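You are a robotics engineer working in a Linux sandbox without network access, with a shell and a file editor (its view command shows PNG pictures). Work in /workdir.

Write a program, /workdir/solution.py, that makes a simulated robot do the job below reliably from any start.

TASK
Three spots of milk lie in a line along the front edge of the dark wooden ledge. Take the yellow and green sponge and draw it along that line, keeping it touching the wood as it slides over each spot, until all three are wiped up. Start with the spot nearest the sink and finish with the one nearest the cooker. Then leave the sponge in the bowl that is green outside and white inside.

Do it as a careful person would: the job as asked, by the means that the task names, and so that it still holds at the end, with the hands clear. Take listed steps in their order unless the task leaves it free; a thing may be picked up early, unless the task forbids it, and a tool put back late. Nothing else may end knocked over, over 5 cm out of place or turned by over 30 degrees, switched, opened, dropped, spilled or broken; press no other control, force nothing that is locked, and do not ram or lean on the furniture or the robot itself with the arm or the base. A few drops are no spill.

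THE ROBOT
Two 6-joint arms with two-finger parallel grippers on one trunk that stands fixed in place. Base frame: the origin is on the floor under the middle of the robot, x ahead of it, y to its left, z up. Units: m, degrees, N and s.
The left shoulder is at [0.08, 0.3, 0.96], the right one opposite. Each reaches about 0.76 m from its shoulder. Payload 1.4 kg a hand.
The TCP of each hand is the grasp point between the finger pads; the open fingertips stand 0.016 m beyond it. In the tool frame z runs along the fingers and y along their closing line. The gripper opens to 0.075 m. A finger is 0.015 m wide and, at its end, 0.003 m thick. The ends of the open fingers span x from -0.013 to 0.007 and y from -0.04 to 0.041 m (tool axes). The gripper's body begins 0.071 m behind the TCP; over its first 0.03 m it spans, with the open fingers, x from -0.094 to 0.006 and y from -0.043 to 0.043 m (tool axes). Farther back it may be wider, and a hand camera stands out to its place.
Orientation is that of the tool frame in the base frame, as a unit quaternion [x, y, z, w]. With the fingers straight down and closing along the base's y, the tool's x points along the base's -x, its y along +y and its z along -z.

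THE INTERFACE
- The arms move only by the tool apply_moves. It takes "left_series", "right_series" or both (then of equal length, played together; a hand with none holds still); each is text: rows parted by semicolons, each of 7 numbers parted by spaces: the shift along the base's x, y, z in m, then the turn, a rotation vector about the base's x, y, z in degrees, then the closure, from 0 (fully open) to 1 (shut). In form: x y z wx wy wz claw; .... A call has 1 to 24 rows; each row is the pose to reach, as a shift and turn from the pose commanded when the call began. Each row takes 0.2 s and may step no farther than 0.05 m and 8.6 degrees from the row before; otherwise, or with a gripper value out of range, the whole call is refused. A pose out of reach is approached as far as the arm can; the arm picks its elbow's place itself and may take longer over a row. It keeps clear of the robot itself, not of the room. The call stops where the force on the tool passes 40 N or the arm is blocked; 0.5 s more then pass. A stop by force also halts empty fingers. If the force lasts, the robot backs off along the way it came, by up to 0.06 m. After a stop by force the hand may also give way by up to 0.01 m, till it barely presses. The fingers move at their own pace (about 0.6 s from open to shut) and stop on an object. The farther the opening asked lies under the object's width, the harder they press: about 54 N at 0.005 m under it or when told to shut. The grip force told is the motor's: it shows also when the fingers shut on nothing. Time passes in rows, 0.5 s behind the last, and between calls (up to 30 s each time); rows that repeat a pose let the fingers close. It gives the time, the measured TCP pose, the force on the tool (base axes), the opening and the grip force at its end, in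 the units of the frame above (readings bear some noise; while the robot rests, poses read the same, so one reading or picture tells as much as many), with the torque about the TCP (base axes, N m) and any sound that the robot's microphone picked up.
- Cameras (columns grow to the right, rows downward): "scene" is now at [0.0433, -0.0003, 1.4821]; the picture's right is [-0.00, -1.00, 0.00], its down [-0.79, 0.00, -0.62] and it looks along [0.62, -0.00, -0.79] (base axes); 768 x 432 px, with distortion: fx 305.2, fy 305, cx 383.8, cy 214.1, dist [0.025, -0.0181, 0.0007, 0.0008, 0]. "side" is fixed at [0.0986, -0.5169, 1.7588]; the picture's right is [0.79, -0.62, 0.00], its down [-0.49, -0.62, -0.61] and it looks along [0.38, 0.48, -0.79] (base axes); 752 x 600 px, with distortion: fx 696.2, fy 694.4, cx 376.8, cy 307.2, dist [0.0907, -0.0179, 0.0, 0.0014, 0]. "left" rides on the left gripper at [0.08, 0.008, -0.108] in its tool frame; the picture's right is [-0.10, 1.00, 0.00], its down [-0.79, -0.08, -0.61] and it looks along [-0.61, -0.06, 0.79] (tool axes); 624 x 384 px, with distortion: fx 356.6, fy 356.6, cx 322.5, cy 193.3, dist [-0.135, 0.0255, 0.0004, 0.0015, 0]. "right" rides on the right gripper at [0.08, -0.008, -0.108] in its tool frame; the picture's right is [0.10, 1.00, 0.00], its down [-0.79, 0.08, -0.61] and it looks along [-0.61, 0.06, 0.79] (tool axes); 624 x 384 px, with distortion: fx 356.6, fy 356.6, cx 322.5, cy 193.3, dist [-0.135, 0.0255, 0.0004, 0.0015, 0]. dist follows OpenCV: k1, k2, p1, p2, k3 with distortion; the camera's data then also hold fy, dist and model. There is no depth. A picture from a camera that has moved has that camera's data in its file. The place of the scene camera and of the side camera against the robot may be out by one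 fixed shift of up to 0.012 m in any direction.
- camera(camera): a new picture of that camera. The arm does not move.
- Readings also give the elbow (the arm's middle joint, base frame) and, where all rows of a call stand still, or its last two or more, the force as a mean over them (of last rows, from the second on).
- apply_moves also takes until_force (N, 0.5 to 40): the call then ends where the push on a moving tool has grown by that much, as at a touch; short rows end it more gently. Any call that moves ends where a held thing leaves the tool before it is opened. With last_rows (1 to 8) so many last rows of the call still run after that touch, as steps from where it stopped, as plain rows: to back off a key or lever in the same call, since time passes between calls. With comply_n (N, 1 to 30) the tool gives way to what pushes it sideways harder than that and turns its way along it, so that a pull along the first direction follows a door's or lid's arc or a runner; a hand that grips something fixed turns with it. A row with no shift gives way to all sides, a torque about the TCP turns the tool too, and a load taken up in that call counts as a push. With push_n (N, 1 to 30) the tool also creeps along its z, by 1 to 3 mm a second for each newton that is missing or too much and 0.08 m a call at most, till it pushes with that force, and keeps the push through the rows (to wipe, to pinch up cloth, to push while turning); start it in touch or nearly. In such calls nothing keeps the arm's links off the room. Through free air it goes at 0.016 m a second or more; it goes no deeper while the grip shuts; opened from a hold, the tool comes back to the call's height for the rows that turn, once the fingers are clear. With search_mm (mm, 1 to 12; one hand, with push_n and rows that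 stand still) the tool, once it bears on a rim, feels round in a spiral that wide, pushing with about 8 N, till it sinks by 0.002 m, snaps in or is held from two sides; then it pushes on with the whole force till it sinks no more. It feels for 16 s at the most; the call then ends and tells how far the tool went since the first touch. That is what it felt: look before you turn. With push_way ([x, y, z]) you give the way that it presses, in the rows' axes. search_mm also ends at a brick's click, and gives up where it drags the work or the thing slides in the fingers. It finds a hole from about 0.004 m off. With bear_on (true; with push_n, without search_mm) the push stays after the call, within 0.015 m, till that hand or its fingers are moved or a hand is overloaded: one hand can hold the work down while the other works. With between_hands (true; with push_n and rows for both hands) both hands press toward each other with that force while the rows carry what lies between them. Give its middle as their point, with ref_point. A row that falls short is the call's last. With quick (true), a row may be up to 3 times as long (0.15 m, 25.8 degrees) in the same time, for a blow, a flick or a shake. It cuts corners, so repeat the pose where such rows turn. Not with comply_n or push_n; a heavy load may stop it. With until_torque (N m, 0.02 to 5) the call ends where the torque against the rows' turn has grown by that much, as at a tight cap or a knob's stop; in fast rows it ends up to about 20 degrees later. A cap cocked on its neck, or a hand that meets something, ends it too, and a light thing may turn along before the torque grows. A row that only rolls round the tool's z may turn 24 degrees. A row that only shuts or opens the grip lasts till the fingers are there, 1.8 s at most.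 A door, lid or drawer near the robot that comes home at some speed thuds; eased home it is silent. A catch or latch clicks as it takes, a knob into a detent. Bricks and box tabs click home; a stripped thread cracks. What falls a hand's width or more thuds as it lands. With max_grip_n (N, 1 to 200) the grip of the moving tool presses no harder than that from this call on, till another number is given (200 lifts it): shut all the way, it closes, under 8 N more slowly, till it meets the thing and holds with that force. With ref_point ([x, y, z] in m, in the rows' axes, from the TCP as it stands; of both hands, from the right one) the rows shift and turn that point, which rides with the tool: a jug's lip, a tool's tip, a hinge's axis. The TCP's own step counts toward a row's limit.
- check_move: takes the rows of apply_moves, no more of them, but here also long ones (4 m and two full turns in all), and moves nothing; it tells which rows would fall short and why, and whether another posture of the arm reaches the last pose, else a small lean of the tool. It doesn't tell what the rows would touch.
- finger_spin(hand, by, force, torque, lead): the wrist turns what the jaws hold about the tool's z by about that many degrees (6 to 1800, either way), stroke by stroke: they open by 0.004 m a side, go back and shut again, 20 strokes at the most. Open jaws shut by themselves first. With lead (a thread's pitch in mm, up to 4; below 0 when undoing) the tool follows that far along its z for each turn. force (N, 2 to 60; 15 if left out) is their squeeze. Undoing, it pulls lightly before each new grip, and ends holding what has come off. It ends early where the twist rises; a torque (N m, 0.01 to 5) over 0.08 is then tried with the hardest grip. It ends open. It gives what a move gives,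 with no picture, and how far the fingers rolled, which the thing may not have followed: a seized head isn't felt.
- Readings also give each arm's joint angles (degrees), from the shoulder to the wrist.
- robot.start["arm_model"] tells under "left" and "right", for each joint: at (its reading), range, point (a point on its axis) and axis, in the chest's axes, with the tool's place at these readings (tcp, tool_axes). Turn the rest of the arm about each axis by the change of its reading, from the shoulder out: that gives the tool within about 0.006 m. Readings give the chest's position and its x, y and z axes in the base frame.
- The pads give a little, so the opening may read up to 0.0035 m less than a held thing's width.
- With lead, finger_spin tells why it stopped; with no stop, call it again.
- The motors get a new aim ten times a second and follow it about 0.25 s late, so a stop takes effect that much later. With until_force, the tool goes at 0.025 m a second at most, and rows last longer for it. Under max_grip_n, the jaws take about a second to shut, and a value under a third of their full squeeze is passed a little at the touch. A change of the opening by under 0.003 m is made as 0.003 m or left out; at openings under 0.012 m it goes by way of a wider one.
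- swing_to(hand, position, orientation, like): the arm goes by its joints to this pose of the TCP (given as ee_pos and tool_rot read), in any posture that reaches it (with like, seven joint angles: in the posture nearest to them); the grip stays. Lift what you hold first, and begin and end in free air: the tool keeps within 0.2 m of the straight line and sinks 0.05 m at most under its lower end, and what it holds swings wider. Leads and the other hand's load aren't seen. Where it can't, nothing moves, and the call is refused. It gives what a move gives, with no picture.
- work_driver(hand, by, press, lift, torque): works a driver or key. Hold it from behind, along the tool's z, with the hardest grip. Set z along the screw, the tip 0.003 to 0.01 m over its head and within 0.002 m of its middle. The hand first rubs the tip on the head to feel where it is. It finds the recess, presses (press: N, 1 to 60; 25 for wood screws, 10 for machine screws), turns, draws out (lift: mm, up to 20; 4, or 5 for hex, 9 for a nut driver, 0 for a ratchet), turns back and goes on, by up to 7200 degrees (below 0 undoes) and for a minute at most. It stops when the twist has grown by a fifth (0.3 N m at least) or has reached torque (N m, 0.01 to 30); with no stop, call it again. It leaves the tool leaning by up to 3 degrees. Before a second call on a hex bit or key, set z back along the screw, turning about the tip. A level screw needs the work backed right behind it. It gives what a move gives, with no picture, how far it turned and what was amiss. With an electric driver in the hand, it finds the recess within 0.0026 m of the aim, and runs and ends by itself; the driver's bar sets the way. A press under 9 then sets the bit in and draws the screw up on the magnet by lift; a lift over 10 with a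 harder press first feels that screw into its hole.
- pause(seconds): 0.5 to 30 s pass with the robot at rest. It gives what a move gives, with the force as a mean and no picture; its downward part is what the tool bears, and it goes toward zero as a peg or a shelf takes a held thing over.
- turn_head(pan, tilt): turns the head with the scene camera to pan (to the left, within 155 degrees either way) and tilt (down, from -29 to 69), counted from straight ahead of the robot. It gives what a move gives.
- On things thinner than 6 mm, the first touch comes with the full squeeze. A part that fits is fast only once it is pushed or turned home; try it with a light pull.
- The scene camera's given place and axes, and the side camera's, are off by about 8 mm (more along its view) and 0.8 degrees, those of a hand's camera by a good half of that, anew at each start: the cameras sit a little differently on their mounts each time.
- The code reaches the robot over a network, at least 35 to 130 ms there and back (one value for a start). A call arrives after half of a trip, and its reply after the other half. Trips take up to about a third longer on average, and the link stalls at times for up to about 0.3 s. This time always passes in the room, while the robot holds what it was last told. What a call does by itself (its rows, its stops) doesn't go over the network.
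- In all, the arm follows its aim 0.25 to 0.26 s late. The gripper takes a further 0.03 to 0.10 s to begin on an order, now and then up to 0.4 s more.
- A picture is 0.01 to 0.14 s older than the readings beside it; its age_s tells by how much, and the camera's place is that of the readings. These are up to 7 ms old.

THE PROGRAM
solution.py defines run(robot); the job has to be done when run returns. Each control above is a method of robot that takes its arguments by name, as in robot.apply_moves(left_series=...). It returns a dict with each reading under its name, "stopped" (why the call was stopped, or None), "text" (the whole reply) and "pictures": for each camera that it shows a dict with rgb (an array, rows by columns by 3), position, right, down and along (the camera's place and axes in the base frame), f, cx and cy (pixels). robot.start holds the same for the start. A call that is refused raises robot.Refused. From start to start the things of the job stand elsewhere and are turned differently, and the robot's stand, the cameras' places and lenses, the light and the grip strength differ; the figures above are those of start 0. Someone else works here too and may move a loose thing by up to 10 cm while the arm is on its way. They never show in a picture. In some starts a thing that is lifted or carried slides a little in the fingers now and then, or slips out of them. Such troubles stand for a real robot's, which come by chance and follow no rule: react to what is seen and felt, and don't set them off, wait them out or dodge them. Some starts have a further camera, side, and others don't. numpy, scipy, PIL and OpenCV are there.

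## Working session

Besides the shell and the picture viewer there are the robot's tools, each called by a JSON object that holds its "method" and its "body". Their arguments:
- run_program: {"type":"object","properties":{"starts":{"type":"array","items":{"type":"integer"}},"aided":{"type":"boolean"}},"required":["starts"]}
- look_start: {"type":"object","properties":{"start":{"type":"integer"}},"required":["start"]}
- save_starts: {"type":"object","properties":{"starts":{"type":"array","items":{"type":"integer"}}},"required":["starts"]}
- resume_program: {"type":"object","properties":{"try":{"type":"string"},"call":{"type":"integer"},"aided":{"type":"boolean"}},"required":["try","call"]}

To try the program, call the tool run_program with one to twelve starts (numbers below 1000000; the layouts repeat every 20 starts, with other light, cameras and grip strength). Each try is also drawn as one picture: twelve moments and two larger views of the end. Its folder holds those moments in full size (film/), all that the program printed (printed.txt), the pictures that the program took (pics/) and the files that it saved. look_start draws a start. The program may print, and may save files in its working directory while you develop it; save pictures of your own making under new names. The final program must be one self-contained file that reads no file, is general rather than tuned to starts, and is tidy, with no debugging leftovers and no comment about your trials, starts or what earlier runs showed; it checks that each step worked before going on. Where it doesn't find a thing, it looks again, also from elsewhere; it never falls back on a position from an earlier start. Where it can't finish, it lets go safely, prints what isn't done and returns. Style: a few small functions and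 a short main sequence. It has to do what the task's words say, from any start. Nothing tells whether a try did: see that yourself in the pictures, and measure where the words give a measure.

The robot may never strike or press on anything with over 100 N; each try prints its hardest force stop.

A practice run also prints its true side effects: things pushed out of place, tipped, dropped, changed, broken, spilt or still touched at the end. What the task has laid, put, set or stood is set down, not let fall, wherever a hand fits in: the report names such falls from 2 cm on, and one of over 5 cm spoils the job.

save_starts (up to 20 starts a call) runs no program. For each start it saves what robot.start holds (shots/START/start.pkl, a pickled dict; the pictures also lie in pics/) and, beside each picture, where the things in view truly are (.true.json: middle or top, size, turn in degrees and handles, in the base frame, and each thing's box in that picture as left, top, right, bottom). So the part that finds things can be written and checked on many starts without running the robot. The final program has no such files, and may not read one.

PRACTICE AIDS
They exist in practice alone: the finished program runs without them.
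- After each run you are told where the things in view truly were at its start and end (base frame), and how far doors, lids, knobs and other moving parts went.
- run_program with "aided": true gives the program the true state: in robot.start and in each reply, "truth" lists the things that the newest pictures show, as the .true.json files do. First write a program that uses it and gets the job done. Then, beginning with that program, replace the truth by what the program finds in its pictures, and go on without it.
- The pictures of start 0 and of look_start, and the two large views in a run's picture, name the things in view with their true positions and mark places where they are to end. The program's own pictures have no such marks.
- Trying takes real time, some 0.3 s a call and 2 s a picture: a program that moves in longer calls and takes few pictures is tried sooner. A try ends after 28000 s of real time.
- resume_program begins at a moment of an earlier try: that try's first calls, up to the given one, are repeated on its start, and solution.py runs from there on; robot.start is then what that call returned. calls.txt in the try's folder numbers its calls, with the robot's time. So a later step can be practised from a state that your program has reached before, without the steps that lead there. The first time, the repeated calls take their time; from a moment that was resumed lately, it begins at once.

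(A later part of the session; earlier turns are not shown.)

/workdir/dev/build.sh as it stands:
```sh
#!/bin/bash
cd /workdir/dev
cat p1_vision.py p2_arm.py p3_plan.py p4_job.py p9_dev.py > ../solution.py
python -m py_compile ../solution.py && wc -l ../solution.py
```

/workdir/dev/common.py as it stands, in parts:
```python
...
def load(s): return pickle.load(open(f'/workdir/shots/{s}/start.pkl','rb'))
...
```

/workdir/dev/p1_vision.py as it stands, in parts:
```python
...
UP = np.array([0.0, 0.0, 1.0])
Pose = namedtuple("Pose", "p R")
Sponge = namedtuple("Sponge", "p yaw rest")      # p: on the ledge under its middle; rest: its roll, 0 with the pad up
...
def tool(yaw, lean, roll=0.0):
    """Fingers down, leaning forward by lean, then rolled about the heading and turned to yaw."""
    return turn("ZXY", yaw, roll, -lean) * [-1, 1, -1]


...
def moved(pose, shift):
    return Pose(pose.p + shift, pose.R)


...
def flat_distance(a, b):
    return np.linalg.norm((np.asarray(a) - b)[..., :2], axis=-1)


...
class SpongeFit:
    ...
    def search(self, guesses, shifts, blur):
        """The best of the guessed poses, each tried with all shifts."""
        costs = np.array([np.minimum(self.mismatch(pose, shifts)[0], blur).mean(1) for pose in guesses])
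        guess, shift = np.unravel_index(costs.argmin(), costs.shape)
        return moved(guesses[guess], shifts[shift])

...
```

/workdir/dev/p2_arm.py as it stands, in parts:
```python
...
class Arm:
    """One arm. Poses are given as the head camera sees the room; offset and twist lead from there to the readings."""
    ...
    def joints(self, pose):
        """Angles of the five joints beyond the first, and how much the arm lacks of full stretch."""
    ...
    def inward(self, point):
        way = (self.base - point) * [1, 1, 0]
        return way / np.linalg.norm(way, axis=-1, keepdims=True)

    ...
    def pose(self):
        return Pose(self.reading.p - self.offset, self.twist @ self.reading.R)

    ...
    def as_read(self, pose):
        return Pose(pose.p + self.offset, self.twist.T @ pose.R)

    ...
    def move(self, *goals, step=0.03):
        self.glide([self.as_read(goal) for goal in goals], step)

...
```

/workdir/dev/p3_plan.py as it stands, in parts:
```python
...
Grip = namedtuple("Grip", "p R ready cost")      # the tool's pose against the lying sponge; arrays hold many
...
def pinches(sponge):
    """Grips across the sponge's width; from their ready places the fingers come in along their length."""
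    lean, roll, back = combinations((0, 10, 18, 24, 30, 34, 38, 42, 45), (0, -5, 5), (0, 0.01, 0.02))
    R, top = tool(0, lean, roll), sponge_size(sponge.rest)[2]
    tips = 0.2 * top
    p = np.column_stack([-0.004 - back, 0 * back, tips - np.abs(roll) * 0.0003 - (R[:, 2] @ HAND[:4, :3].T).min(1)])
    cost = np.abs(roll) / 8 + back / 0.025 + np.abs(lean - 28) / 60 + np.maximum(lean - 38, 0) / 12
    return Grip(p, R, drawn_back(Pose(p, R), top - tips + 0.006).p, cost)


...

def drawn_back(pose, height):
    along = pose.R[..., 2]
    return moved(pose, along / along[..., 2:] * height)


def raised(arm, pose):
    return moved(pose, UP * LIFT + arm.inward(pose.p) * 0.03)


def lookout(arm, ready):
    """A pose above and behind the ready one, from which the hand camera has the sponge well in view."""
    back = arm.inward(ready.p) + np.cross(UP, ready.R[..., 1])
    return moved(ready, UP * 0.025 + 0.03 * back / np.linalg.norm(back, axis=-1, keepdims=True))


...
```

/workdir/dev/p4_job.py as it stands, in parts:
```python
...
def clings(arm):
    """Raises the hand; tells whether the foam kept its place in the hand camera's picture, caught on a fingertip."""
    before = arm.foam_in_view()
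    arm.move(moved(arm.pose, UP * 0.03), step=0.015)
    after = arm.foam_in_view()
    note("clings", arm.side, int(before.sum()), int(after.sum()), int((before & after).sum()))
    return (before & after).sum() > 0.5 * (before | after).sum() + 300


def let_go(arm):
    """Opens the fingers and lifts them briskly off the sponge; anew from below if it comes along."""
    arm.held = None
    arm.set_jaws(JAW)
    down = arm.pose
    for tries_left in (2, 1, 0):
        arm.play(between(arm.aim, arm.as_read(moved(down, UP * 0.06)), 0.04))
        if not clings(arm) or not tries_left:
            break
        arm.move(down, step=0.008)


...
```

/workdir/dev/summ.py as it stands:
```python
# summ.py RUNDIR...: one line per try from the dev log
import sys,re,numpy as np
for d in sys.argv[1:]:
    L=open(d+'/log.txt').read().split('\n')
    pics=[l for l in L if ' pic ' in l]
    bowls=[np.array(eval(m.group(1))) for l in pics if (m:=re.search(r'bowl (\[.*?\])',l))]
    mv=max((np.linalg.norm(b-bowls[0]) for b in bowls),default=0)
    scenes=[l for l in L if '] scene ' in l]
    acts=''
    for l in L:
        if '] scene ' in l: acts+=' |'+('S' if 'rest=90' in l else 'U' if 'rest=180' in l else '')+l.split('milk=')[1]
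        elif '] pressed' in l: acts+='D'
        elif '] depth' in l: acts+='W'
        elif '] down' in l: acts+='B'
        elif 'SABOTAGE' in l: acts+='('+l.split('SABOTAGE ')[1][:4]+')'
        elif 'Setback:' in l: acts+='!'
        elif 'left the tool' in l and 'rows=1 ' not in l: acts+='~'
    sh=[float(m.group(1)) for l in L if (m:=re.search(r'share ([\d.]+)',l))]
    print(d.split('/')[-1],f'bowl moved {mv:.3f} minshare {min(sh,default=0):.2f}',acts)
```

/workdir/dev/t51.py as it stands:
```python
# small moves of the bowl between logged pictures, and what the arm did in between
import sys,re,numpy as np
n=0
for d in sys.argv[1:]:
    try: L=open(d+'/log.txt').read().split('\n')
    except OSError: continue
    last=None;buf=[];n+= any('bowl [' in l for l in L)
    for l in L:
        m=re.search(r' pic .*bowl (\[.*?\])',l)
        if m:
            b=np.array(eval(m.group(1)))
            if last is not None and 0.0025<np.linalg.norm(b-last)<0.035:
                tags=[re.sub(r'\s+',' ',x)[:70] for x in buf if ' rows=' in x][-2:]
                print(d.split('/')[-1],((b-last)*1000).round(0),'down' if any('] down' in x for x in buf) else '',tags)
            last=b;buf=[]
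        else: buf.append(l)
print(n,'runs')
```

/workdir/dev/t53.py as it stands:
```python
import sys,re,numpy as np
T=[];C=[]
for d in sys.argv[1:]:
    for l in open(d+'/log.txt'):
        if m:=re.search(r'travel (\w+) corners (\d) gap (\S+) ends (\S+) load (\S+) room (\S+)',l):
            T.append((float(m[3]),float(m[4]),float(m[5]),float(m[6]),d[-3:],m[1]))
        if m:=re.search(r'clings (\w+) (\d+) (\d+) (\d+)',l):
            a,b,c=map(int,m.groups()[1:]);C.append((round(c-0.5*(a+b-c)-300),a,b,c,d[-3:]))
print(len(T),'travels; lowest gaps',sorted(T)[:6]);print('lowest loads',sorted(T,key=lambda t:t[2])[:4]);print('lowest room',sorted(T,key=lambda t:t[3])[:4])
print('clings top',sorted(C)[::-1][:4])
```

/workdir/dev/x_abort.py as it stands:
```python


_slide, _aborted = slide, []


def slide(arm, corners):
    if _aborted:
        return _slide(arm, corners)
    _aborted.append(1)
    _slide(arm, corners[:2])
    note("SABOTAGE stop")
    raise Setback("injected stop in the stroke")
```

```bash
cd /workdir/dev; ./build.sh; cat x_abort.py >> ../solution.py
```

```text
1175 ../solution.py
```

{"method": "run_program", "body": {"starts": [141,235,236,237,238,239], "aided": true}}

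```text
start 141: the program ran to its end; ended at 284 s after 189 calls; force stops 0; side effects: none; picture: runs/050_start141/film.png
truly, at the start (base frame, m): sponge middle [0.559, -0.03, 0.926]; cereal bowl middle [0.51, -0.236, 0.944], turned -1.0 degrees; seasoning jar middle [0.693, 0.188, 0.973], turned -20.0 degrees; seasoning jar flip lid middle [0.693, 0.188, 1.04], turned to -0.0 degrees (shut 0.0, open 150.0); spinach leaf middle [0.746, 0.372, 0.918], turned -69.0 degrees
truly, at the end (base frame, m): sponge middle [0.512, -0.237, 0.951]; cereal bowl middle [0.51, -0.236, 0.944], turned -1.0 degrees; spinach leaf middle [0.722, -0.467, 0.979], turned 10.0 degrees; spinach leaf middle [0.729, -0.48, 0.98], turned -169.0 degrees
truly, parts that move: seasoning jar flip lid turns from 0 (shut) to 150 (open) degrees: -0 at the start, -0 to -0 on the way, -0 at the end; salt canister spout turns from 0 (shut) to 60 (open) degrees: -0 at the start, -0 to -0 on the way, -0 at the end
Setback: the sponge is too far for this grip
Setback: the sponge is too far for this grip
Setback: injected stop in the stroke

start 235: the program ran to its end; ended at 280 s after 196 calls; force stops 0; side effects: none; picture: runs/050_start235/film.png
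truly, at the start (base frame, m): sponge middle [0.517, 0.015, 0.926]; cereal bowl middle [0.59, -0.181, 0.944], turned 86.0 degrees; seasoning jar middle [0.693, 0.238, 0.973], turned -20.0 degrees; seasoning jar flip lid middle [0.693, 0.238, 1.04], turned to -0.0 degrees (shut 0.0, open 150.0); spinach leaf middle [0.722, -0.417, 0.979], turned 10.0 degrees
truly, at the end (base frame, m): sponge middle [0.596, -0.182, 0.952]; cereal bowl middle [0.59, -0.181, 0.944], turned 86.0 degrees
truly, parts that move: seasoning jar flip lid turns from 0 (shut) to 150 (open) degrees: -0 at the start, -0 to -0 on the way, -0 at the end; salt canister spout turns from 0 (shut) to 60 (open) degrees: -0 at the start, -0 to -0 on the way, -0 at the end
Setback: the sponge is too far for this grip
Setback: injected stop in the stroke

start 236: the program ran to its end; ended at 258 s after 181 calls; force stops 0; side effects: none; picture: runs/050_start236/film.png
truly, at the start (base frame, m): sponge middle [0.486, -0.133, 0.926]; cereal bowl middle [0.665, -0.276, 0.944], turned -81.0 degrees
truly, at the end (base frame, m): sponge middle [0.669, -0.278, 0.951]; cereal bowl middle [0.665, -0.276, 0.944], turned -80.0 degrees
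truly, parts that move: salt canister spout turns from 0 (shut) to 60 (open) degrees: -0 at the start, -0 to -0 on the way, -0 at the end; seasoning jar flip lid turns from 0 (shut) to 150 (open) degrees: -0 at the start, -0 to -0 on the way, -0 at the end; egg carton lid turns from 0 (shut) to 165 (open) degrees: 6.9 at the start, 6.9 to 6.9 on the way, 6.9 at the end
Setback: injected stop in the stroke

start 237: the program ran to its end; ended at 216 s after 149 calls; force stops 0; side effects: none; picture: runs/050_start237/film.png
truly, at the start (base frame, m): sponge middle [0.439, -0.096, 0.926]; cereal bowl middle [0.456, -0.24, 0.944], turned 71.0 degrees; spinach leaf middle [0.722, -0.517, 0.979], turned 10.0 degrees; spinach leaf middle [0.729, -0.53, 0.98], turned -169.0 degrees; spinach leaf middle [0.739, -0.49, 0.971], turned -47.0 degrees; spinach leaf middle [0.743, -0.479, 0.977], turned -42.0 degrees; spinach leaf middle [0.73, -0.562, 0.974], turned -140.0 degrees; spinach leaf middle [0.758, -0.474, 0.969], turned -26.0 degrees; spinach leaf middle [0.767, -0.458, 0.973], turned 107.0 degrees; spinach leaf middle [0.768, -0.465, 0.975], turned 104.0 degrees; spinach leaf middle [0.742, -0.574, 0.967], turned -154.0 degrees; spinach leaf middle [0.754, -0.59, 0.972], turned -126.0 degrees; spinach leaf middle [0.779, -0.514, 0.971], turned -22.0 degrees; frying pan middle [0.724, -0.547, 0.979], turned -78.0 degrees; seasoning jar middle [0.693, 0.138, 0.973], turned -20.0 degrees; spinach leaf middle [0.762, -0.586, 0.973], turned -133.0 degrees
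truly, at the end (base frame, m): sponge middle [0.455, -0.239, 0.951]; cereal bowl middle [0.456, -0.24, 0.944], turned 71.0 degrees
truly, parts that move: seasoning jar flip lid turns from 0 (shut) to 150 (open) degrees: -0 at the start, -0 to -0 on the way, -0 at the end; salt canister spout turns from 0 (shut) to 60 (open) degrees: -0 at the start, -0 to -0 on the way, -0 at the end
Setback: injected stop in the stroke

start 238: the program ran to its end; ended at 255 s after 180 calls; force stops 0; side effects: none; picture: runs/050_start238/film.png
truly, at the start (base frame, m): sponge middle [0.51, -0.151, 0.926]; cereal bowl middle [0.678, -0.261, 0.944], turned 82.0 degrees
truly, at the end (base frame, m): sponge middle [0.679, -0.261, 0.961]; cereal bowl middle [0.678, -0.261, 0.944], turned 82.0 degrees
truly, parts that move: salt canister spout turns from 0 (shut) to 60 (open) degrees: -0 at the start, -0 to -0 on the way, -0 at the end; seasoning jar flip lid turns from 0 (shut) to 150 (open) degrees: -0 at the start, -0 to -0 on the way, -0 at the end
Setback: injected stop in the stroke

start 239: the program ran to its end; ended at 212 s after 145 calls; force stops 0; side effects: none; picture: runs/050_start239/film.png
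truly, at the start (base frame, m): sponge middle [0.525, -0.074, 0.926]; cereal bowl middle [0.543, -0.27, 0.944], turned 170.0 degrees; seasoning jar middle [0.693, 0.138, 0.973], turned -20.0 degrees; spinach leaf middle [0.746, 0.322, 0.918], turned -69.0 degrees; seasoning jar flip lid middle [0.693, 0.138, 1.04], turned to -0.0 degrees (shut 0.0, open 150.0)
truly, at the end (base frame, m): sponge middle [0.54, -0.268, 0.951]; cereal bowl middle [0.543, -0.27, 0.944], turned 170.0 degrees
truly, parts that move: seasoning jar flip lid turns from 0 (shut) to 150 (open) degrees: -0 at the start, -0 to -0 on the way, -0 at the end; salt canister spout turns from 0 (shut) to 60 (open) degrees: -0 at the start, -0 to -0 on the way, -0 at the end
Setback: injected stop in the stroke
```

```bash
cd /workdir/dev; python summ.py ../runs/050_*; python t51.py ../runs/050_*; python t53.py ../runs/050_* | tail -1; grep -E 'pic |^\[' ../runs/050_start238/log.txt | tail -16 | cut -c1-190; python - <<'E'
import glob,cv2,numpy as np
P=sorted(glob.glob('../runs/050_start238/pics/*.png'))
S=[p for p in P if 'scene' in p];H=[p for p in P if 'right' in p]
a=cv2.resize(cv2.imread(S[-1])[90:190,490:640],None,fx=3.84,fy=3.84,interpolation=cv2.INTER_CUBIC)
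cv2.imwrite('v2.png',np.hstack([a,cv2.imread(H[-2])]))
E
```

```text
050_start141 bowl moved 0.000 minshare 0.98  |3! |3! |3D |3~W(stop)! |3W |0B |0
050_start235 bowl moved 0.000 minshare 0.96  |3! |3 |3W(stop)! |3W |0B |0
050_start236 bowl moved 0.000 minshare 0.86  |3~ |3W(stop)! |3W |0~B |0
050_start237 bowl moved 0.000 minshare 0.96  |3W(stop)! |3W |0B |0
050_start238 bowl moved 0.000 minshare 0.81  |3D |3W(stop)! |S3W |S0B |0
050_start239 bowl moved 0.000 minshare 0.86  |3W(stop)! |3W |0B |0
6 runs
clings top [(6870, 18935, 17715, 16997, '238'), (6586, 19029, 18348, 17050, '238'), (3010, 8647, 9781, 8349, '238'), (-301, 2, 0, 0, '237')]
[ 216.2] sight offset [-12.7  -8.3  -7.1] twist [ 1.3  1.6 -0.8] share 1.000 right pose=[0.4591 0.0063 1.025 ] ang=[-1.  35.1  0.1] lag=[-1.1 -3.1  0.6] F=[-5.0, -5.4, -3.6] w=0.075 gf=0.1
         #154 pic 40 right sponge [0.514, 0.009, 0.942] yaw -1 top 0.975 bowl [0.678, -0.261, 0.944]
[ 220.3] sight offset [-10.5  -9.7  -8.5] twist [ 1.8  2.9 -0.4] share 0.964 right pose=[0.4828 0.0191 0.9983] ang=[-1.9 36.9  0.3] lag=[-0.5  1.6  4.1] F=[4.8, 3.9, 3.2] w=0.075 gf=0.2
         #155 pic 41 scene sponge [0.514, 0.009, 0.942] yaw -1 top 0.975 bowl [0.678, -0.261, 0.944]
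[ 223.3] entered right pose=[0.5291 0.0132 0.9439] ang=[-2.4 38.2 -0.6] lag=[-1.6 -2.9  3.8] F=[-5.0, -3.7, -1.2] w=0.075 gf=0.1
         #168 pic 42 scene sponge [0.671, -0.269, 1.043] yaw 4 top 1.085 bowl [0.678, -0.261, 0.944]
[ 239.3] hover [-0.006 -0.004  0.   ] miss -0.006 believed [ 0.6946 -0.2594  1.045 ]
         #171 pic 43 scene sponge [0.672, -0.264, 1.043] yaw 5 top 1.084 bowl [0.678, -0.261, 0.944]
[ 241.8] hover [-0.006  0.     0.   ] miss -0.002 believed [ 0.6956 -0.259   1.0438]
[ 241.8] bowl over [ 0.698 -0.257  0.978] [ 0.7   -0.259  0.978] [ 3.6649 15.    ] 1.214
[ 245.2] down right pose=[ 0.6913 -0.2586  0.9683] ang=[ 3.8 52.2  0.1] lag=[ 0.4 -1.2 -4.4] F=[4.4, -0.5, 1.7] w=0.0192 gf=17.7
         #175 pic 44 right sponge [0.679, -0.261, 0.961] yaw 5 top 0.994 bowl [0.678, -0.261, 0.944]
         #177 pic 45 right sponge [0.679, -0.261, 0.961] yaw 5 top 0.994 bowl [0.678, -0.261, 0.944]
[ 249.3] clings right 9632 2795 2274
         #180 pic 46 scene sponge [0.679, -0.261, 0.961] yaw 5 top 0.994 bowl [0.678, -0.261, 0.944]
[ 254.6] scene sponge=None bowl=[ 0.694 -0.258  0.978] spots=[[0.558, 0.309], [0.556, 0.185], [0.553, 0.059]] milk=0
```

View /workdir/dev/v2.png

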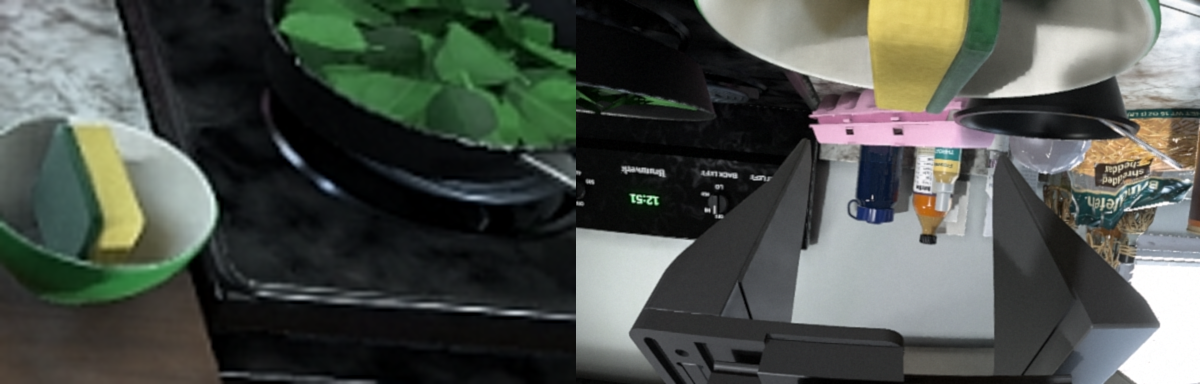

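```bash
cd /workdir/dev; grep -n -A38 'SABOTAGE stop' ../runs/050_start238/log.txt | cut -c1-165; grep -B22 'SABOTAGE stop' ../runs/050_start238/log.txt | grep -E 'pic|stroke' | cut -c1-160; grep -E 'entered|fetch' ../runs/050_start238/log.txt | cut -c1-160 | head -4
```

```text
87:[  81.8] SABOTAGE stop
88-[  81.8] Setback: injected stop in the stroke
89-         travel left corners 2 gap 0.166 ends 0.166 load 0.137 room 0.018
90-         #61 l rows=18 t=86.0 p=[0.4751, -0.1174, 0.9648] ang=[-53.5  45.8  -1.5] F=[-7.0, 7.8, -2.6] w=0.0328 gf=10.8  
91-         #62 l rows=5 t=87.5 p=[0.4966, -0.138, 0.9478] ang=[-53.6  46.   -1.5] F=[-7.5, 6.3, -2.0] w=0.0328 gf=11.4  
92-         #63 l rows=3 t=88.7 p=[0.4984, -0.1397, 0.943] ang=[-53.6  46.6  -1.5] F=[6.4, -6.2, 5.4] w=0.0328 gf=11.9  
93-         #64 l rows=4 t=90.0 p=[0.5014, -0.1363, 0.9419] ang=[-54.6  47.2  -1.9] F=[4.6, -5.2, 4.0] w=0.0328 gf=11.3  
94-         #65 l rows=1 t=91.0 p=[0.4994, -0.1376, 0.9408] ang=[-55.1  47.4  -2.1] F=[0.6, -2.9, 2.8] w=0.0746 gf=0.2  
95-         #66 l rows=2 t=91.9 p=[0.492, -0.1448, 0.9983] ang=[-55.7  46.9  -2.9] F=[-4.4, 5.6, -1.8] w=0.0748 gf=0.0  
96-         #67 pic 16 left sponge [0.498, -0.128, 0.926] yaw -52 top 0.942 bowl [0.678, -0.261, 0.944]
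97-         #68 l rows=4 t=92.7 p=[0.4888, -0.1427, 0.9848] ang=[-55.7  44.6  -3.3] F=[-1.6, 1.5, -0.5] w=0.0748 gf=0.0  
98-         #69 pic 17 left sponge [0.498, -0.128, 0.926] yaw -52 top 0.942 bowl [0.678, -0.261, 0.944]
99-[  92.7] clings left 8647 9781 8349
100-         #70 l rows=22 t=97.7 p=[0.5032, -0.1412, 0.9391] ang=[-54.8  49.3  -1.3] F=[3.0, -2.3, 9.9] w=0.0746 gf=0.0  
101-         #71 l rows=1 t=98.5 p=[0.503, -0.1413, 0.939] ang=[-54.8  49.3  -1.3] F=[3.4, -2.3, 9.2] w=0.0746 gf=0.0  
102-         #72 l rows=2 t=99.4 p=[0.4962, -0.1355, 0.9642] ang=[-55.   45.9  -2.4] F=[-7.9, 6.2, -3.4] w=0.0748 gf=0.0  
103-         #73 pic 18 left sponge [0.519, -0.122, 0.943] yaw -42 top 0.975 bowl [0.678, -0.261, 0.944]
104-         #74 l rows=3 t=100.6 p=[0.4936, -0.1349, 0.963] ang=[-54.9  45.1  -2.7] F=[2.6, -2.0, 2.0] w=0.0748 gf=0.1  
105-         #75 pic 19 left sponge [0.518, -0.122, 0.943] yaw -42 top 0.975 bowl [0.678, -0.261, 0.944]
106-[ 100.6] clings left 18935 17715 16997
107-         #76 l rows=15 t=104.2 p=[0.4968, -0.1371, 0.9387] ang=[-54.7  47.8  -1.9] F=[0.6, -0.1, 5.8] w=0.0746 gf=0.1  
108-         #77 l rows=2 t=105.2 p=[0.4944, -0.1357, 0.9624] ang=[-54.9  45.6  -2.6] F=[-11.6, 11.2, -3.3] w=0.0748 gf=0.1  
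109-         #78 pic 20 left sponge [0.518, -0.122, 0.943] yaw -44 top 0.975 bowl [0.678, -0.261, 0.944]
110-         #79 l rows=3 t=106.4 p=[0.4918, -0.1353, 0.9579] ang=[-54.8  44.7  -3.1] F=[-4.4, 5.2, -2.3] w=0.0748 gf=0.6  
111-         #80 pic 21 left sponge [0.517, -0.122, 0.942] yaw -44 top 0.975 bowl [0.678, -0.261, 0.944]
112-[ 106.4] clings left 19029 18348 17050
113-         travel left corners 3 gap 0.154 ends 0.154 load 9.000 room 0.011
114-         #81 l rows=22 t=111.4 p=[0.2249, 0.3772, 1.0457] ang=[19.1 21.9 -3. ] F=[-0.4, -2.6, -4.4] w=0.0748 gf=0.0  
115-         #82 l rows=6 t=113.2 p=[0.2299, 0.4564, 1.0265] ang=[28.  19.7 -2.8] F=[0.5, 1.7, 2.2] w=0.0748 gf=0.0  
116-         #84 pic 22 scene sponge [0.516, -0.121, 0.943] yaw -42 top 0.975 bowl [0.678, -0.261, 0.944]
117-[ 114.2] scene sponge=Sponge(p=array([ 0.5332, -0.1159,  0.91  ]), yaw=138.10319800252282, rest=90) bowl=[ 0.7   -0.259  0.978] spots=[[0.558, 0.309], [0.556, 0.
118-[ 114.2] fetch left 1.172 Held(ang=[-0. 45.  0.] p=[-0.004   0.      0.0295] yaw=-42 rest=-90) 
119-[        carry (1.660, right, Held(ang=[ 0. 38.  5.] p=[-0.004  0.     0.032] yaw=-42 rest=-90), [ 0.5257 -0.08    0.91  ], -30.000) 
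120-[        slide (0.817, right, Held(ang=[90. 38.  0.] p=[-0.     -0.0012  0.0619] yaw=-42 rest=-90), [ 0.5257 -0.08    0.91  ], -50.000)
121-         travel left corners 2 gap 0.224 ends 0.224 load 9.000 room 0.030
122-         #85 l rows=22 t=121.6 p=[0.4348, -0.0713, 1.0318] ang=[-44.   46.8  -0.8] F=[-5.6, 3.7, -2.8] w=0.0748 gf=0.0  
123-         #86 l rows=1 t=122.4 p=[0.4415, -0.0769, 1.0269] ang=[-44.   46.8  -0.8] F=[-5.3, 4.4, -3.3] w=0.0748 gf=0.1  
124-         #87 pic 23 left sponge [0.516, -0.121, 0.943] yaw -42 top 0.975 bowl [0.678, -0.261, 0.944]
125-[ 122.4] sight offset [ -6.7 -16.8   4.9] twist [4.1 0.5 3.2] share 0.807 left pose=[ 0.4482 -0.0601  1.022 ] ang=[-40.8  43.6   1.8] lag=[-6.5 -0.8 -4.6] F=[-5.
         #52 pic 14 scene sponge [0.534, 0.366, 0.939] yaw -1 top 0.959 bowl [0.678, -0.261, 0.944]
         #58 pic 15 scene sponge [0.539, 0.378, 0.927] yaw -1 top 0.945 bowl [0.678, -0.261, 0.944]
[  79.8] stroke left pose=[0.5611 0.3632 0.9332] ang=[ 0.6 47.5  1.7] lag=[10.  11.7 10.9] F=[5.1, 1.7, 1.6] w=0.0328 gf=11.4 [0.5548 0.3515 0.9333]
[  81.8] stroke left pose=[0.5548 0.3199 0.933 ] ang=[ 0.9 47.5  1.6] lag=[10.9 10.9 10.7] F=[3.6, 1.4, 2.3] w=0.0328 gf=11.2 [0.554  0.309  0.9333]
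[  14.0] fetch left inf Held(ang=[-0. -0.  0.] p=[-0.004  0.     0.023] yaw=102 rest=0) 
[  40.8] fetch left 1.075 Held(ang=[-0. 45.  0.] p=[-0.004   0.      0.0233] yaw=-51 rest=0) 
[  54.0] entered left pose=[ 0.5224 -0.1045  0.9381] ang=[-51.6  45.2   0.3] lag=[0.3 1.8 4.8] F=[-4.7, 5.2, -0.6] w=0.075 gf=0.0
[ 114.2] fetch left 1.172 Held(ang=[-0. 45.  0.] p=[-0.004   0.      0.0295] yaw=-42 rest=-90) 
```

```bash
cd /workdir/dev; python - <<'E'
s=open('p3_plan.py').read()
old=s[s.index('def drawn_back'):s.index('def raised')]
s=s.replace(old,'')
s=s.replace('''    return Grip(p, R, drawn_back(Pose(p, R), top - tips + 0.006).p, cost)
''','''    return Grip(p, R, p + R[:, :, 2] / R[:, 2:, 2] * (top - tips + 0.006), cost)
''')
s=s.replace('''def lookout(''','''def above(arm, pose, height):
    """The pose raised by height, and drawn in only as far as the arm's reach demands."""
    goals = [moved(pose, UP * height + arm.inward(pose.p) * back) for back in np.linspace(0, height, 7)]
    return next((goal for goal in goals if arm.joints(arm.as_read(goal))[1] > 0.012), goals[-1])


def lookout(''')
open('p3_plan.py','w').write(s)
s=open('p4_job.py').read()
s=s.replace("arm.move(moved(arm.pose, UP * 0.03), step=0.015)","arm.move(above(arm, arm.pose, 0.03), step=0.015)")
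s=s.replace("arm.as_read(moved(down, UP * 0.06))","arm.as_read(above(arm, down, 0.06))")
open('p4_job.py','w').write(s)
E
./build.sh; cat > t56.py <<'E'
import sys,pickle,re,glob,numpy as np
sys.path.insert(0,'/workdir');sys.path.insert(0,'old');import solution as N, sol049 as O
sp=N.Sponge(np.zeros(3),0,0);print('pinches same:',np.abs(N.pinches(sp).ready-O.pinches(sp).ready).max())
log=pickle.load(open('../runs/050_start238/log.pkl','rb'))
class R: start=log[0]
arms={'l':N.Arm(R,'left'),'r':N.Arm(R,'right')}
rows=[]
for d in glob.glob('../runs/04[789]_*')+glob.glob('../runs/050_*'):
    L=[l for l in open(d+'/log.txt')]
    for i,l in enumerate(L):
        if '] clings' in l:
            mv=[m for x in L[i-5:i] if (m:=re.search(r'#\d+ (\w) rows=\d+ t=\S+ p=(\[.*?\]) ang=\[(.*?)\]',x))]
            if len(mv)<3: continue
            a=arms[mv[0][1]];P=[N.Pose(np.array(eval(m[2])),N.tool(*map(float,m[3].split()))) for m in mv]
            g=N.above(a,P[0],0.06);g2=N.above(a,g,0.03)
            rows.append((round(float(N.flat_distance(g2.p,P[0].p)),3),round(float(N.flat_distance(g.p,P[0].p)),3),round(P[1].p[2]-P[0].p[2],3),round(P[2].p[2]-P[1].p[2],3),d[-12:],mv[0][1],P[0].p[:2].round(2).tolist()))
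rows.sort(reverse=True);print(len(rows),'releases;',sum(r[1]>0 for r in rows),'drawn in at once;',sum(r[0]>0 for r in rows),'at all')
for r in rows[:22:2]: print(*r)
E
python t56.py
```

```text
1176 ../solution.py
pinches same: 0.0
224 releases; 19 drawn in at once; 65 at all
0.05 0.03 0.036 0.005 047_start215 l [0.45, 0.01]
0.05 0.02 0.057 -0.005 050_start235 l [0.47, 0.03]
0.045 0.02 0.062 0.002 049_start225 l [0.45, -0.05]
0.045 0.02 0.054 0.007 48_start1015 l [0.45, 0.01]
0.04 0.02 0.065 0.0 049_start234 r [0.43, 0.0]
0.035 0.02 0.044 0.002 050_start239 l [0.52, -0.08]
0.03 0.02 0.057 -0.013 050_start238 l [0.5, -0.14]
0.03 0.01 0.058 0.01 050_start141 r [0.53, -0.04]
0.025 0.01 0.049 0.006 050_start141 l [0.46, -0.05]
0.025 0.01 0.024 -0.005 050_start238 l [0.5, -0.14]
0.025 0.0 0.065 0.042 048_start221 r [0.51, -0.04]
```

```bash
cd /workdir/dev; cat >> t56.py <<'E'
free=[r for r in rows if r[0]==0]
print('free: first rise pct',np.percentile([r[2] for r in free],[0,10,50,90]),'second',np.percentile([r[3] for r in free],[0,10,50,90,100]))
print(*sorted(free,key=lambda r:r[3])[:6],sep='\n')
E
python t56.py | tail -7; grep -B7 '4531 4680' ../runs/049_start227/log.txt | grep rows | cut -c1-130
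```

```text
free: first rise pct [0.045 0.051 0.056 0.063] second [0.017 0.026 0.027 0.033 0.038]
(0.0, 0.0, np.float64(0.048), np.float64(0.017), '050_start235', 'l', [0.45, 0.12])
(0.0, 0.0, np.float64(0.047), np.float64(0.024), '048_start221', 'r', [0.48, -0.04])
(0.0, 0.0, np.float64(0.046), np.float64(0.024), '048_start224', 'r', [0.51, -0.13])
(0.0, 0.0, np.float64(0.045), np.float64(0.024), '050_start239', 'l', [0.45, 0.01])
(0.0, 0.0, np.float64(0.057), np.float64(0.025), '049_start234', 'l', [0.31, 0.3])
(0.0, 0.0, np.float64(0.057), np.float64(0.025), '048_start141', 'l', [0.3, 0.3])
         #52 l rows=5 t=73.8 p=[0.5706, 0.0567, 0.9674] ang=[-23.3  37.9  -1.1] F=[-9.6, 3.6, -2.8] w=0.0329 gf=0.1  
         #53 l rows=1 t=75.3 p=[0.5712, 0.0562, 0.9679] ang=[-23.   38.   -1.2] F=[-2.6, 1.1, -1.1] w=0.0749 gf=0.0  
         #54 l rows=2 t=76.3 p=[0.5716, 0.0563, 1.034] ang=[-23.1  39.3  -1.2] F=[-1.2, 1.0, 0.3] w=0.0749 gf=0.1  
         #56 l rows=4 t=77.2 p=[0.5716, 0.0563, 1.0341] ang=[-23.1  39.3  -1.2] F=[-1.7, 0.3, 0.0] w=0.0749 gf=0.1  
```

```bash
cd /workdir/dev; ./build.sh; cat x_abort.py >> ../solution.py
```

```text
1176 ../solution.py
```

{"method": "run_program", "body": {"starts": [238,235,215,224,230,244], "aided": true}}

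```text
start 238: the program ran to its end; ended at 310 s after 220 calls; force stops 0; side effects: none; picture: runs/051_start238/film.png
truly, at the start (base frame, m): sponge middle [0.51, -0.151, 0.926]; cereal bowl middle [0.678, -0.261, 0.944], turned 82.0 degrees
truly, at the end (base frame, m): sponge middle [0.682, -0.258, 0.951]; cereal bowl middle [0.678, -0.261, 0.944], turned 82.0 degrees
truly, parts that move: salt canister spout turns from 0 (shut) to 60 (open) degrees: -0 at the start, -0 to -0 on the way, -0 at the end; seasoning jar flip lid turns from 0 (shut) to 150 (open) degrees: -0 at the start, -0 to -0 on the way, -0 at the end
Setback: stopped in row 2 (left hand): the held thing left the tool; the commanded pose is now the measured one
Setback: stopped in row 2 (left hand): the held thing left the tool; the commanded pose is now the measured one
Setback: injected stop in the stroke

start 235: the program ran to its end; ended at 288 s after 204 calls; force stops 0; side effects: none; picture: runs/051_start235/film.png
truly, at the start (base frame, m): sponge middle [0.517, 0.015, 0.926]; cereal bowl middle [0.59, -0.181, 0.944], turned 86.0 degrees; seasoning jar middle [0.693, 0.238, 0.973], turned -20.0 degrees; seasoning jar flip lid middle [0.693, 0.238, 1.04], turned to -0.0 degrees (shut 0.0, open 150.0); spinach leaf middle [0.722, -0.417, 0.979], turned 10.0 degrees
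truly, at the end (base frame, m): sponge middle [0.595, -0.183, 0.951]; cereal bowl middle [0.59, -0.181, 0.944], turned 86.0 degrees
truly, parts that move: seasoning jar flip lid turns from 0 (shut) to 150 (open) degrees: -0 at the start, -0 to -0 on the way, -0 at the end; salt canister spout turns from 0 (shut) to 60 (open) degrees: -0 at the start, -0 to -0 on the way, -0 at the end
Setback: the sponge is too far for this grip
Setback: injected stop in the stroke
Setback: the sponge does not lie where it was seen

start 215: the program ran to its end; ended at 269 s after 200 calls; force stops 0; side effects: none; picture: runs/051_start215/film.png
truly, at the start (base frame, m): sponge middle [0.517, 0.015, 0.926]; cereal bowl middle [0.59, -0.181, 0.944], turned 86.0 degrees; seasoning jar middle [0.693, 0.238, 0.973], turned -20.0 degrees; seasoning jar flip lid middle [0.693, 0.238, 1.04], turned to -0.0 degrees (shut 0.0, open 150.0); spinach leaf middle [0.722, -0.417, 0.979], turned 10.0 degrees
truly, at the end (base frame, m): sponge middle [0.59, -0.181, 0.95]; cereal bowl middle [0.59, -0.181, 0.944], turned 86.0 degrees; spinach leaf middle [0.722, -0.417, 0.979], turned 10.0 degrees; spinach leaf middle [0.729, -0.43, 0.98], turned -169.0 degrees
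truly, parts that move: seasoning jar flip lid turns from 0 (shut) to 150 (open) degrees: -0 at the start, -0 to -0 on the way, -0 at the end; salt canister spout turns from 0 (shut) to 60 (open) degrees: -0 at the start, -0 to -0 on the way, -0 at the end
Setback: the sponge is too far for this grip
Setback: injected stop in the stroke

start 224: the program ran to its end; ended at 304 s after 216 calls; force stops 0; side effects: none; picture: runs/051_start224/film.png
truly, at the start (base frame, m): sponge middle [0.631, -0.108, 0.926]; cereal bowl middle [0.619, -0.294, 0.944], turned 89.0 degrees
truly, at the end (base frame, m): sponge middle [0.62, -0.292, 0.951]; cereal bowl middle [0.619, -0.294, 0.944], turned 89.0 degrees
truly, parts that move: salt canister spout turns from 0 (shut) to 60 (open) degrees: -0 at the start, -0 to -0 on the way, -0 at the end; seasoning jar flip lid turns from 0 (shut) to 150 (open) degrees: -0 at the start, -0 to -0 on the way, -0 at the end; egg carton lid turns from 0 (shut) to 165 (open) degrees: 6.9 at the start, 6.9 to 6.9 on the way, 6.9 at the end
Setback: the sponge is too far for this grip
Setback: the sponge is too far for this grip
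Setback: injected stop in the stroke

start 230: the program ran to its end; ended at 208 s after 159 calls; force stops 0; side effects: none; picture: runs/051_start230/film.png
truly, at the start (base frame, m): sponge middle [0.495, -0.034, 0.926]; cereal bowl middle [0.668, -0.113, 0.944], turned -10.0 degrees
truly, at the end (base frame, m): sponge middle [0.672, -0.111, 0.951]; cereal bowl middle [0.668, -0.113, 0.944], turned -9.0 degrees
truly, parts that move: salt canister spout turns from 0 (shut) to 60 (open) degrees: -0 at the start, -0 to -0 on the way, -0 at the end; seasoning jar flip lid turns from 0 (shut) to 150 (open) degrees: -0 at the start, -0 to -0 on the way, -0 at the end
Setback: injected stop in the stroke

start 244: the program ran to its end; ended at 253 s after 177 calls; force stops 0; side effects: none; picture: runs/051_start244/film.png
truly, at the start (base frame, m): sponge middle [0.631, -0.108, 0.926]; cereal bowl middle [0.619, -0.294, 0.944], turned 89.0 degrees
truly, at the end (base frame, m): sponge middle [0.693, -0.293, 0.952]; cereal bowl middle [0.683, -0.29, 0.944], turned 89.0 degrees
truly, parts that move: salt canister spout turns from 0 (shut) to 60 (open) degrees: -0 at the start, -0 to -0 on the way, -0 at the end; seasoning jar flip lid turns from 0 (shut) to 150 (open) degrees: -0 at the start, -0 to -0 on the way, -0 at the end; egg carton lid turns from 0 (shut) to 165 (open) degrees: 6.9 at the start, 6.9 to 6.9 on the way, 6.9 at the end
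Setback: injected stop in the stroke
```

```bash
cd /workdir/dev; python summ.py ../runs/051_*; python t51.py ../runs/051_*; python t53.py ../runs/051_* | tail -1; cat > t57.py <<'E'
import sys,re,numpy as np
rows=[]
for d in sys.argv[1:]:
    L=[l for l in open(d+'/log.txt')]
    for i,l in enumerate(L):
        if '] clings' in l:
            mv=[np.array(eval(m[1])) for x in L[i-5:i] if (m:=re.search(r'rows=\d+ t=\S+ p=(\[.*?\])',x))]
            if len(mv)==3: rows.append((round(float(mv[2][2]-mv[1][2]),3),round(float(mv[1][2]-mv[0][2]),3),round(float(np.linalg.norm((mv[1]-mv[0])[:2])),3),d[-4:]))
print(len(rows),'second rise lowest',sorted(rows)[:5],'\nfirst rise lowest',sorted(rows,key=lambda r:r[1])[:4])
E
python t57.py ../runs/051_*
```

```text
051_start215 bowl moved 0.000 minshare 0.96  |3! |3 |3W(stop)! |3W |0B |0
051_start224 bowl moved 0.000 minshare 0.84  |3! |3D |3! |3W(stop)! |3D |3W |0B |0
051_start230 bowl moved 0.000 minshare 0.97  |3W(stop)! |3W |0B |0
051_start235 bowl moved 0.000 minshare 0.43  |3! |3 |3W(stop)! |2! |2W |0B |0
051_start238 bowl moved 0.000 minshare 0.89  |3D |3~~~~~~~~~~~!~~~~~~~~~~~! |3W(stop)! |3W |0B |0
051_start244 bowl moved 0.064 minshare 0.77  |3D |3W(stop)! |3W |0B |0
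6 runs
clings top [(1072, 7363, 5992, 5366, '224'), (747, 9300, 7035, 6143, '224'), (304, 5869, 4932, 4003, '224'), (-86, 8634, 6560, 5207, '230')]
44 second rise lowest [(0.012, 0.022, 0.031, 't224'), (0.012, 0.037, 0.034, 't224'), (0.014, 0.035, 0.024, 't244'), (0.014, 0.042, 0.029, 't235'), (0.014, 0.059, 0.01, 't238')] 
first rise lowest [(0.012, 0.022, 0.031, 't224'), (0.015, 0.026, 0.028, 't224'), (0.014, 0.035, 0.024, 't244'), (0.018, 0.036, 0.035, 't230')]
```

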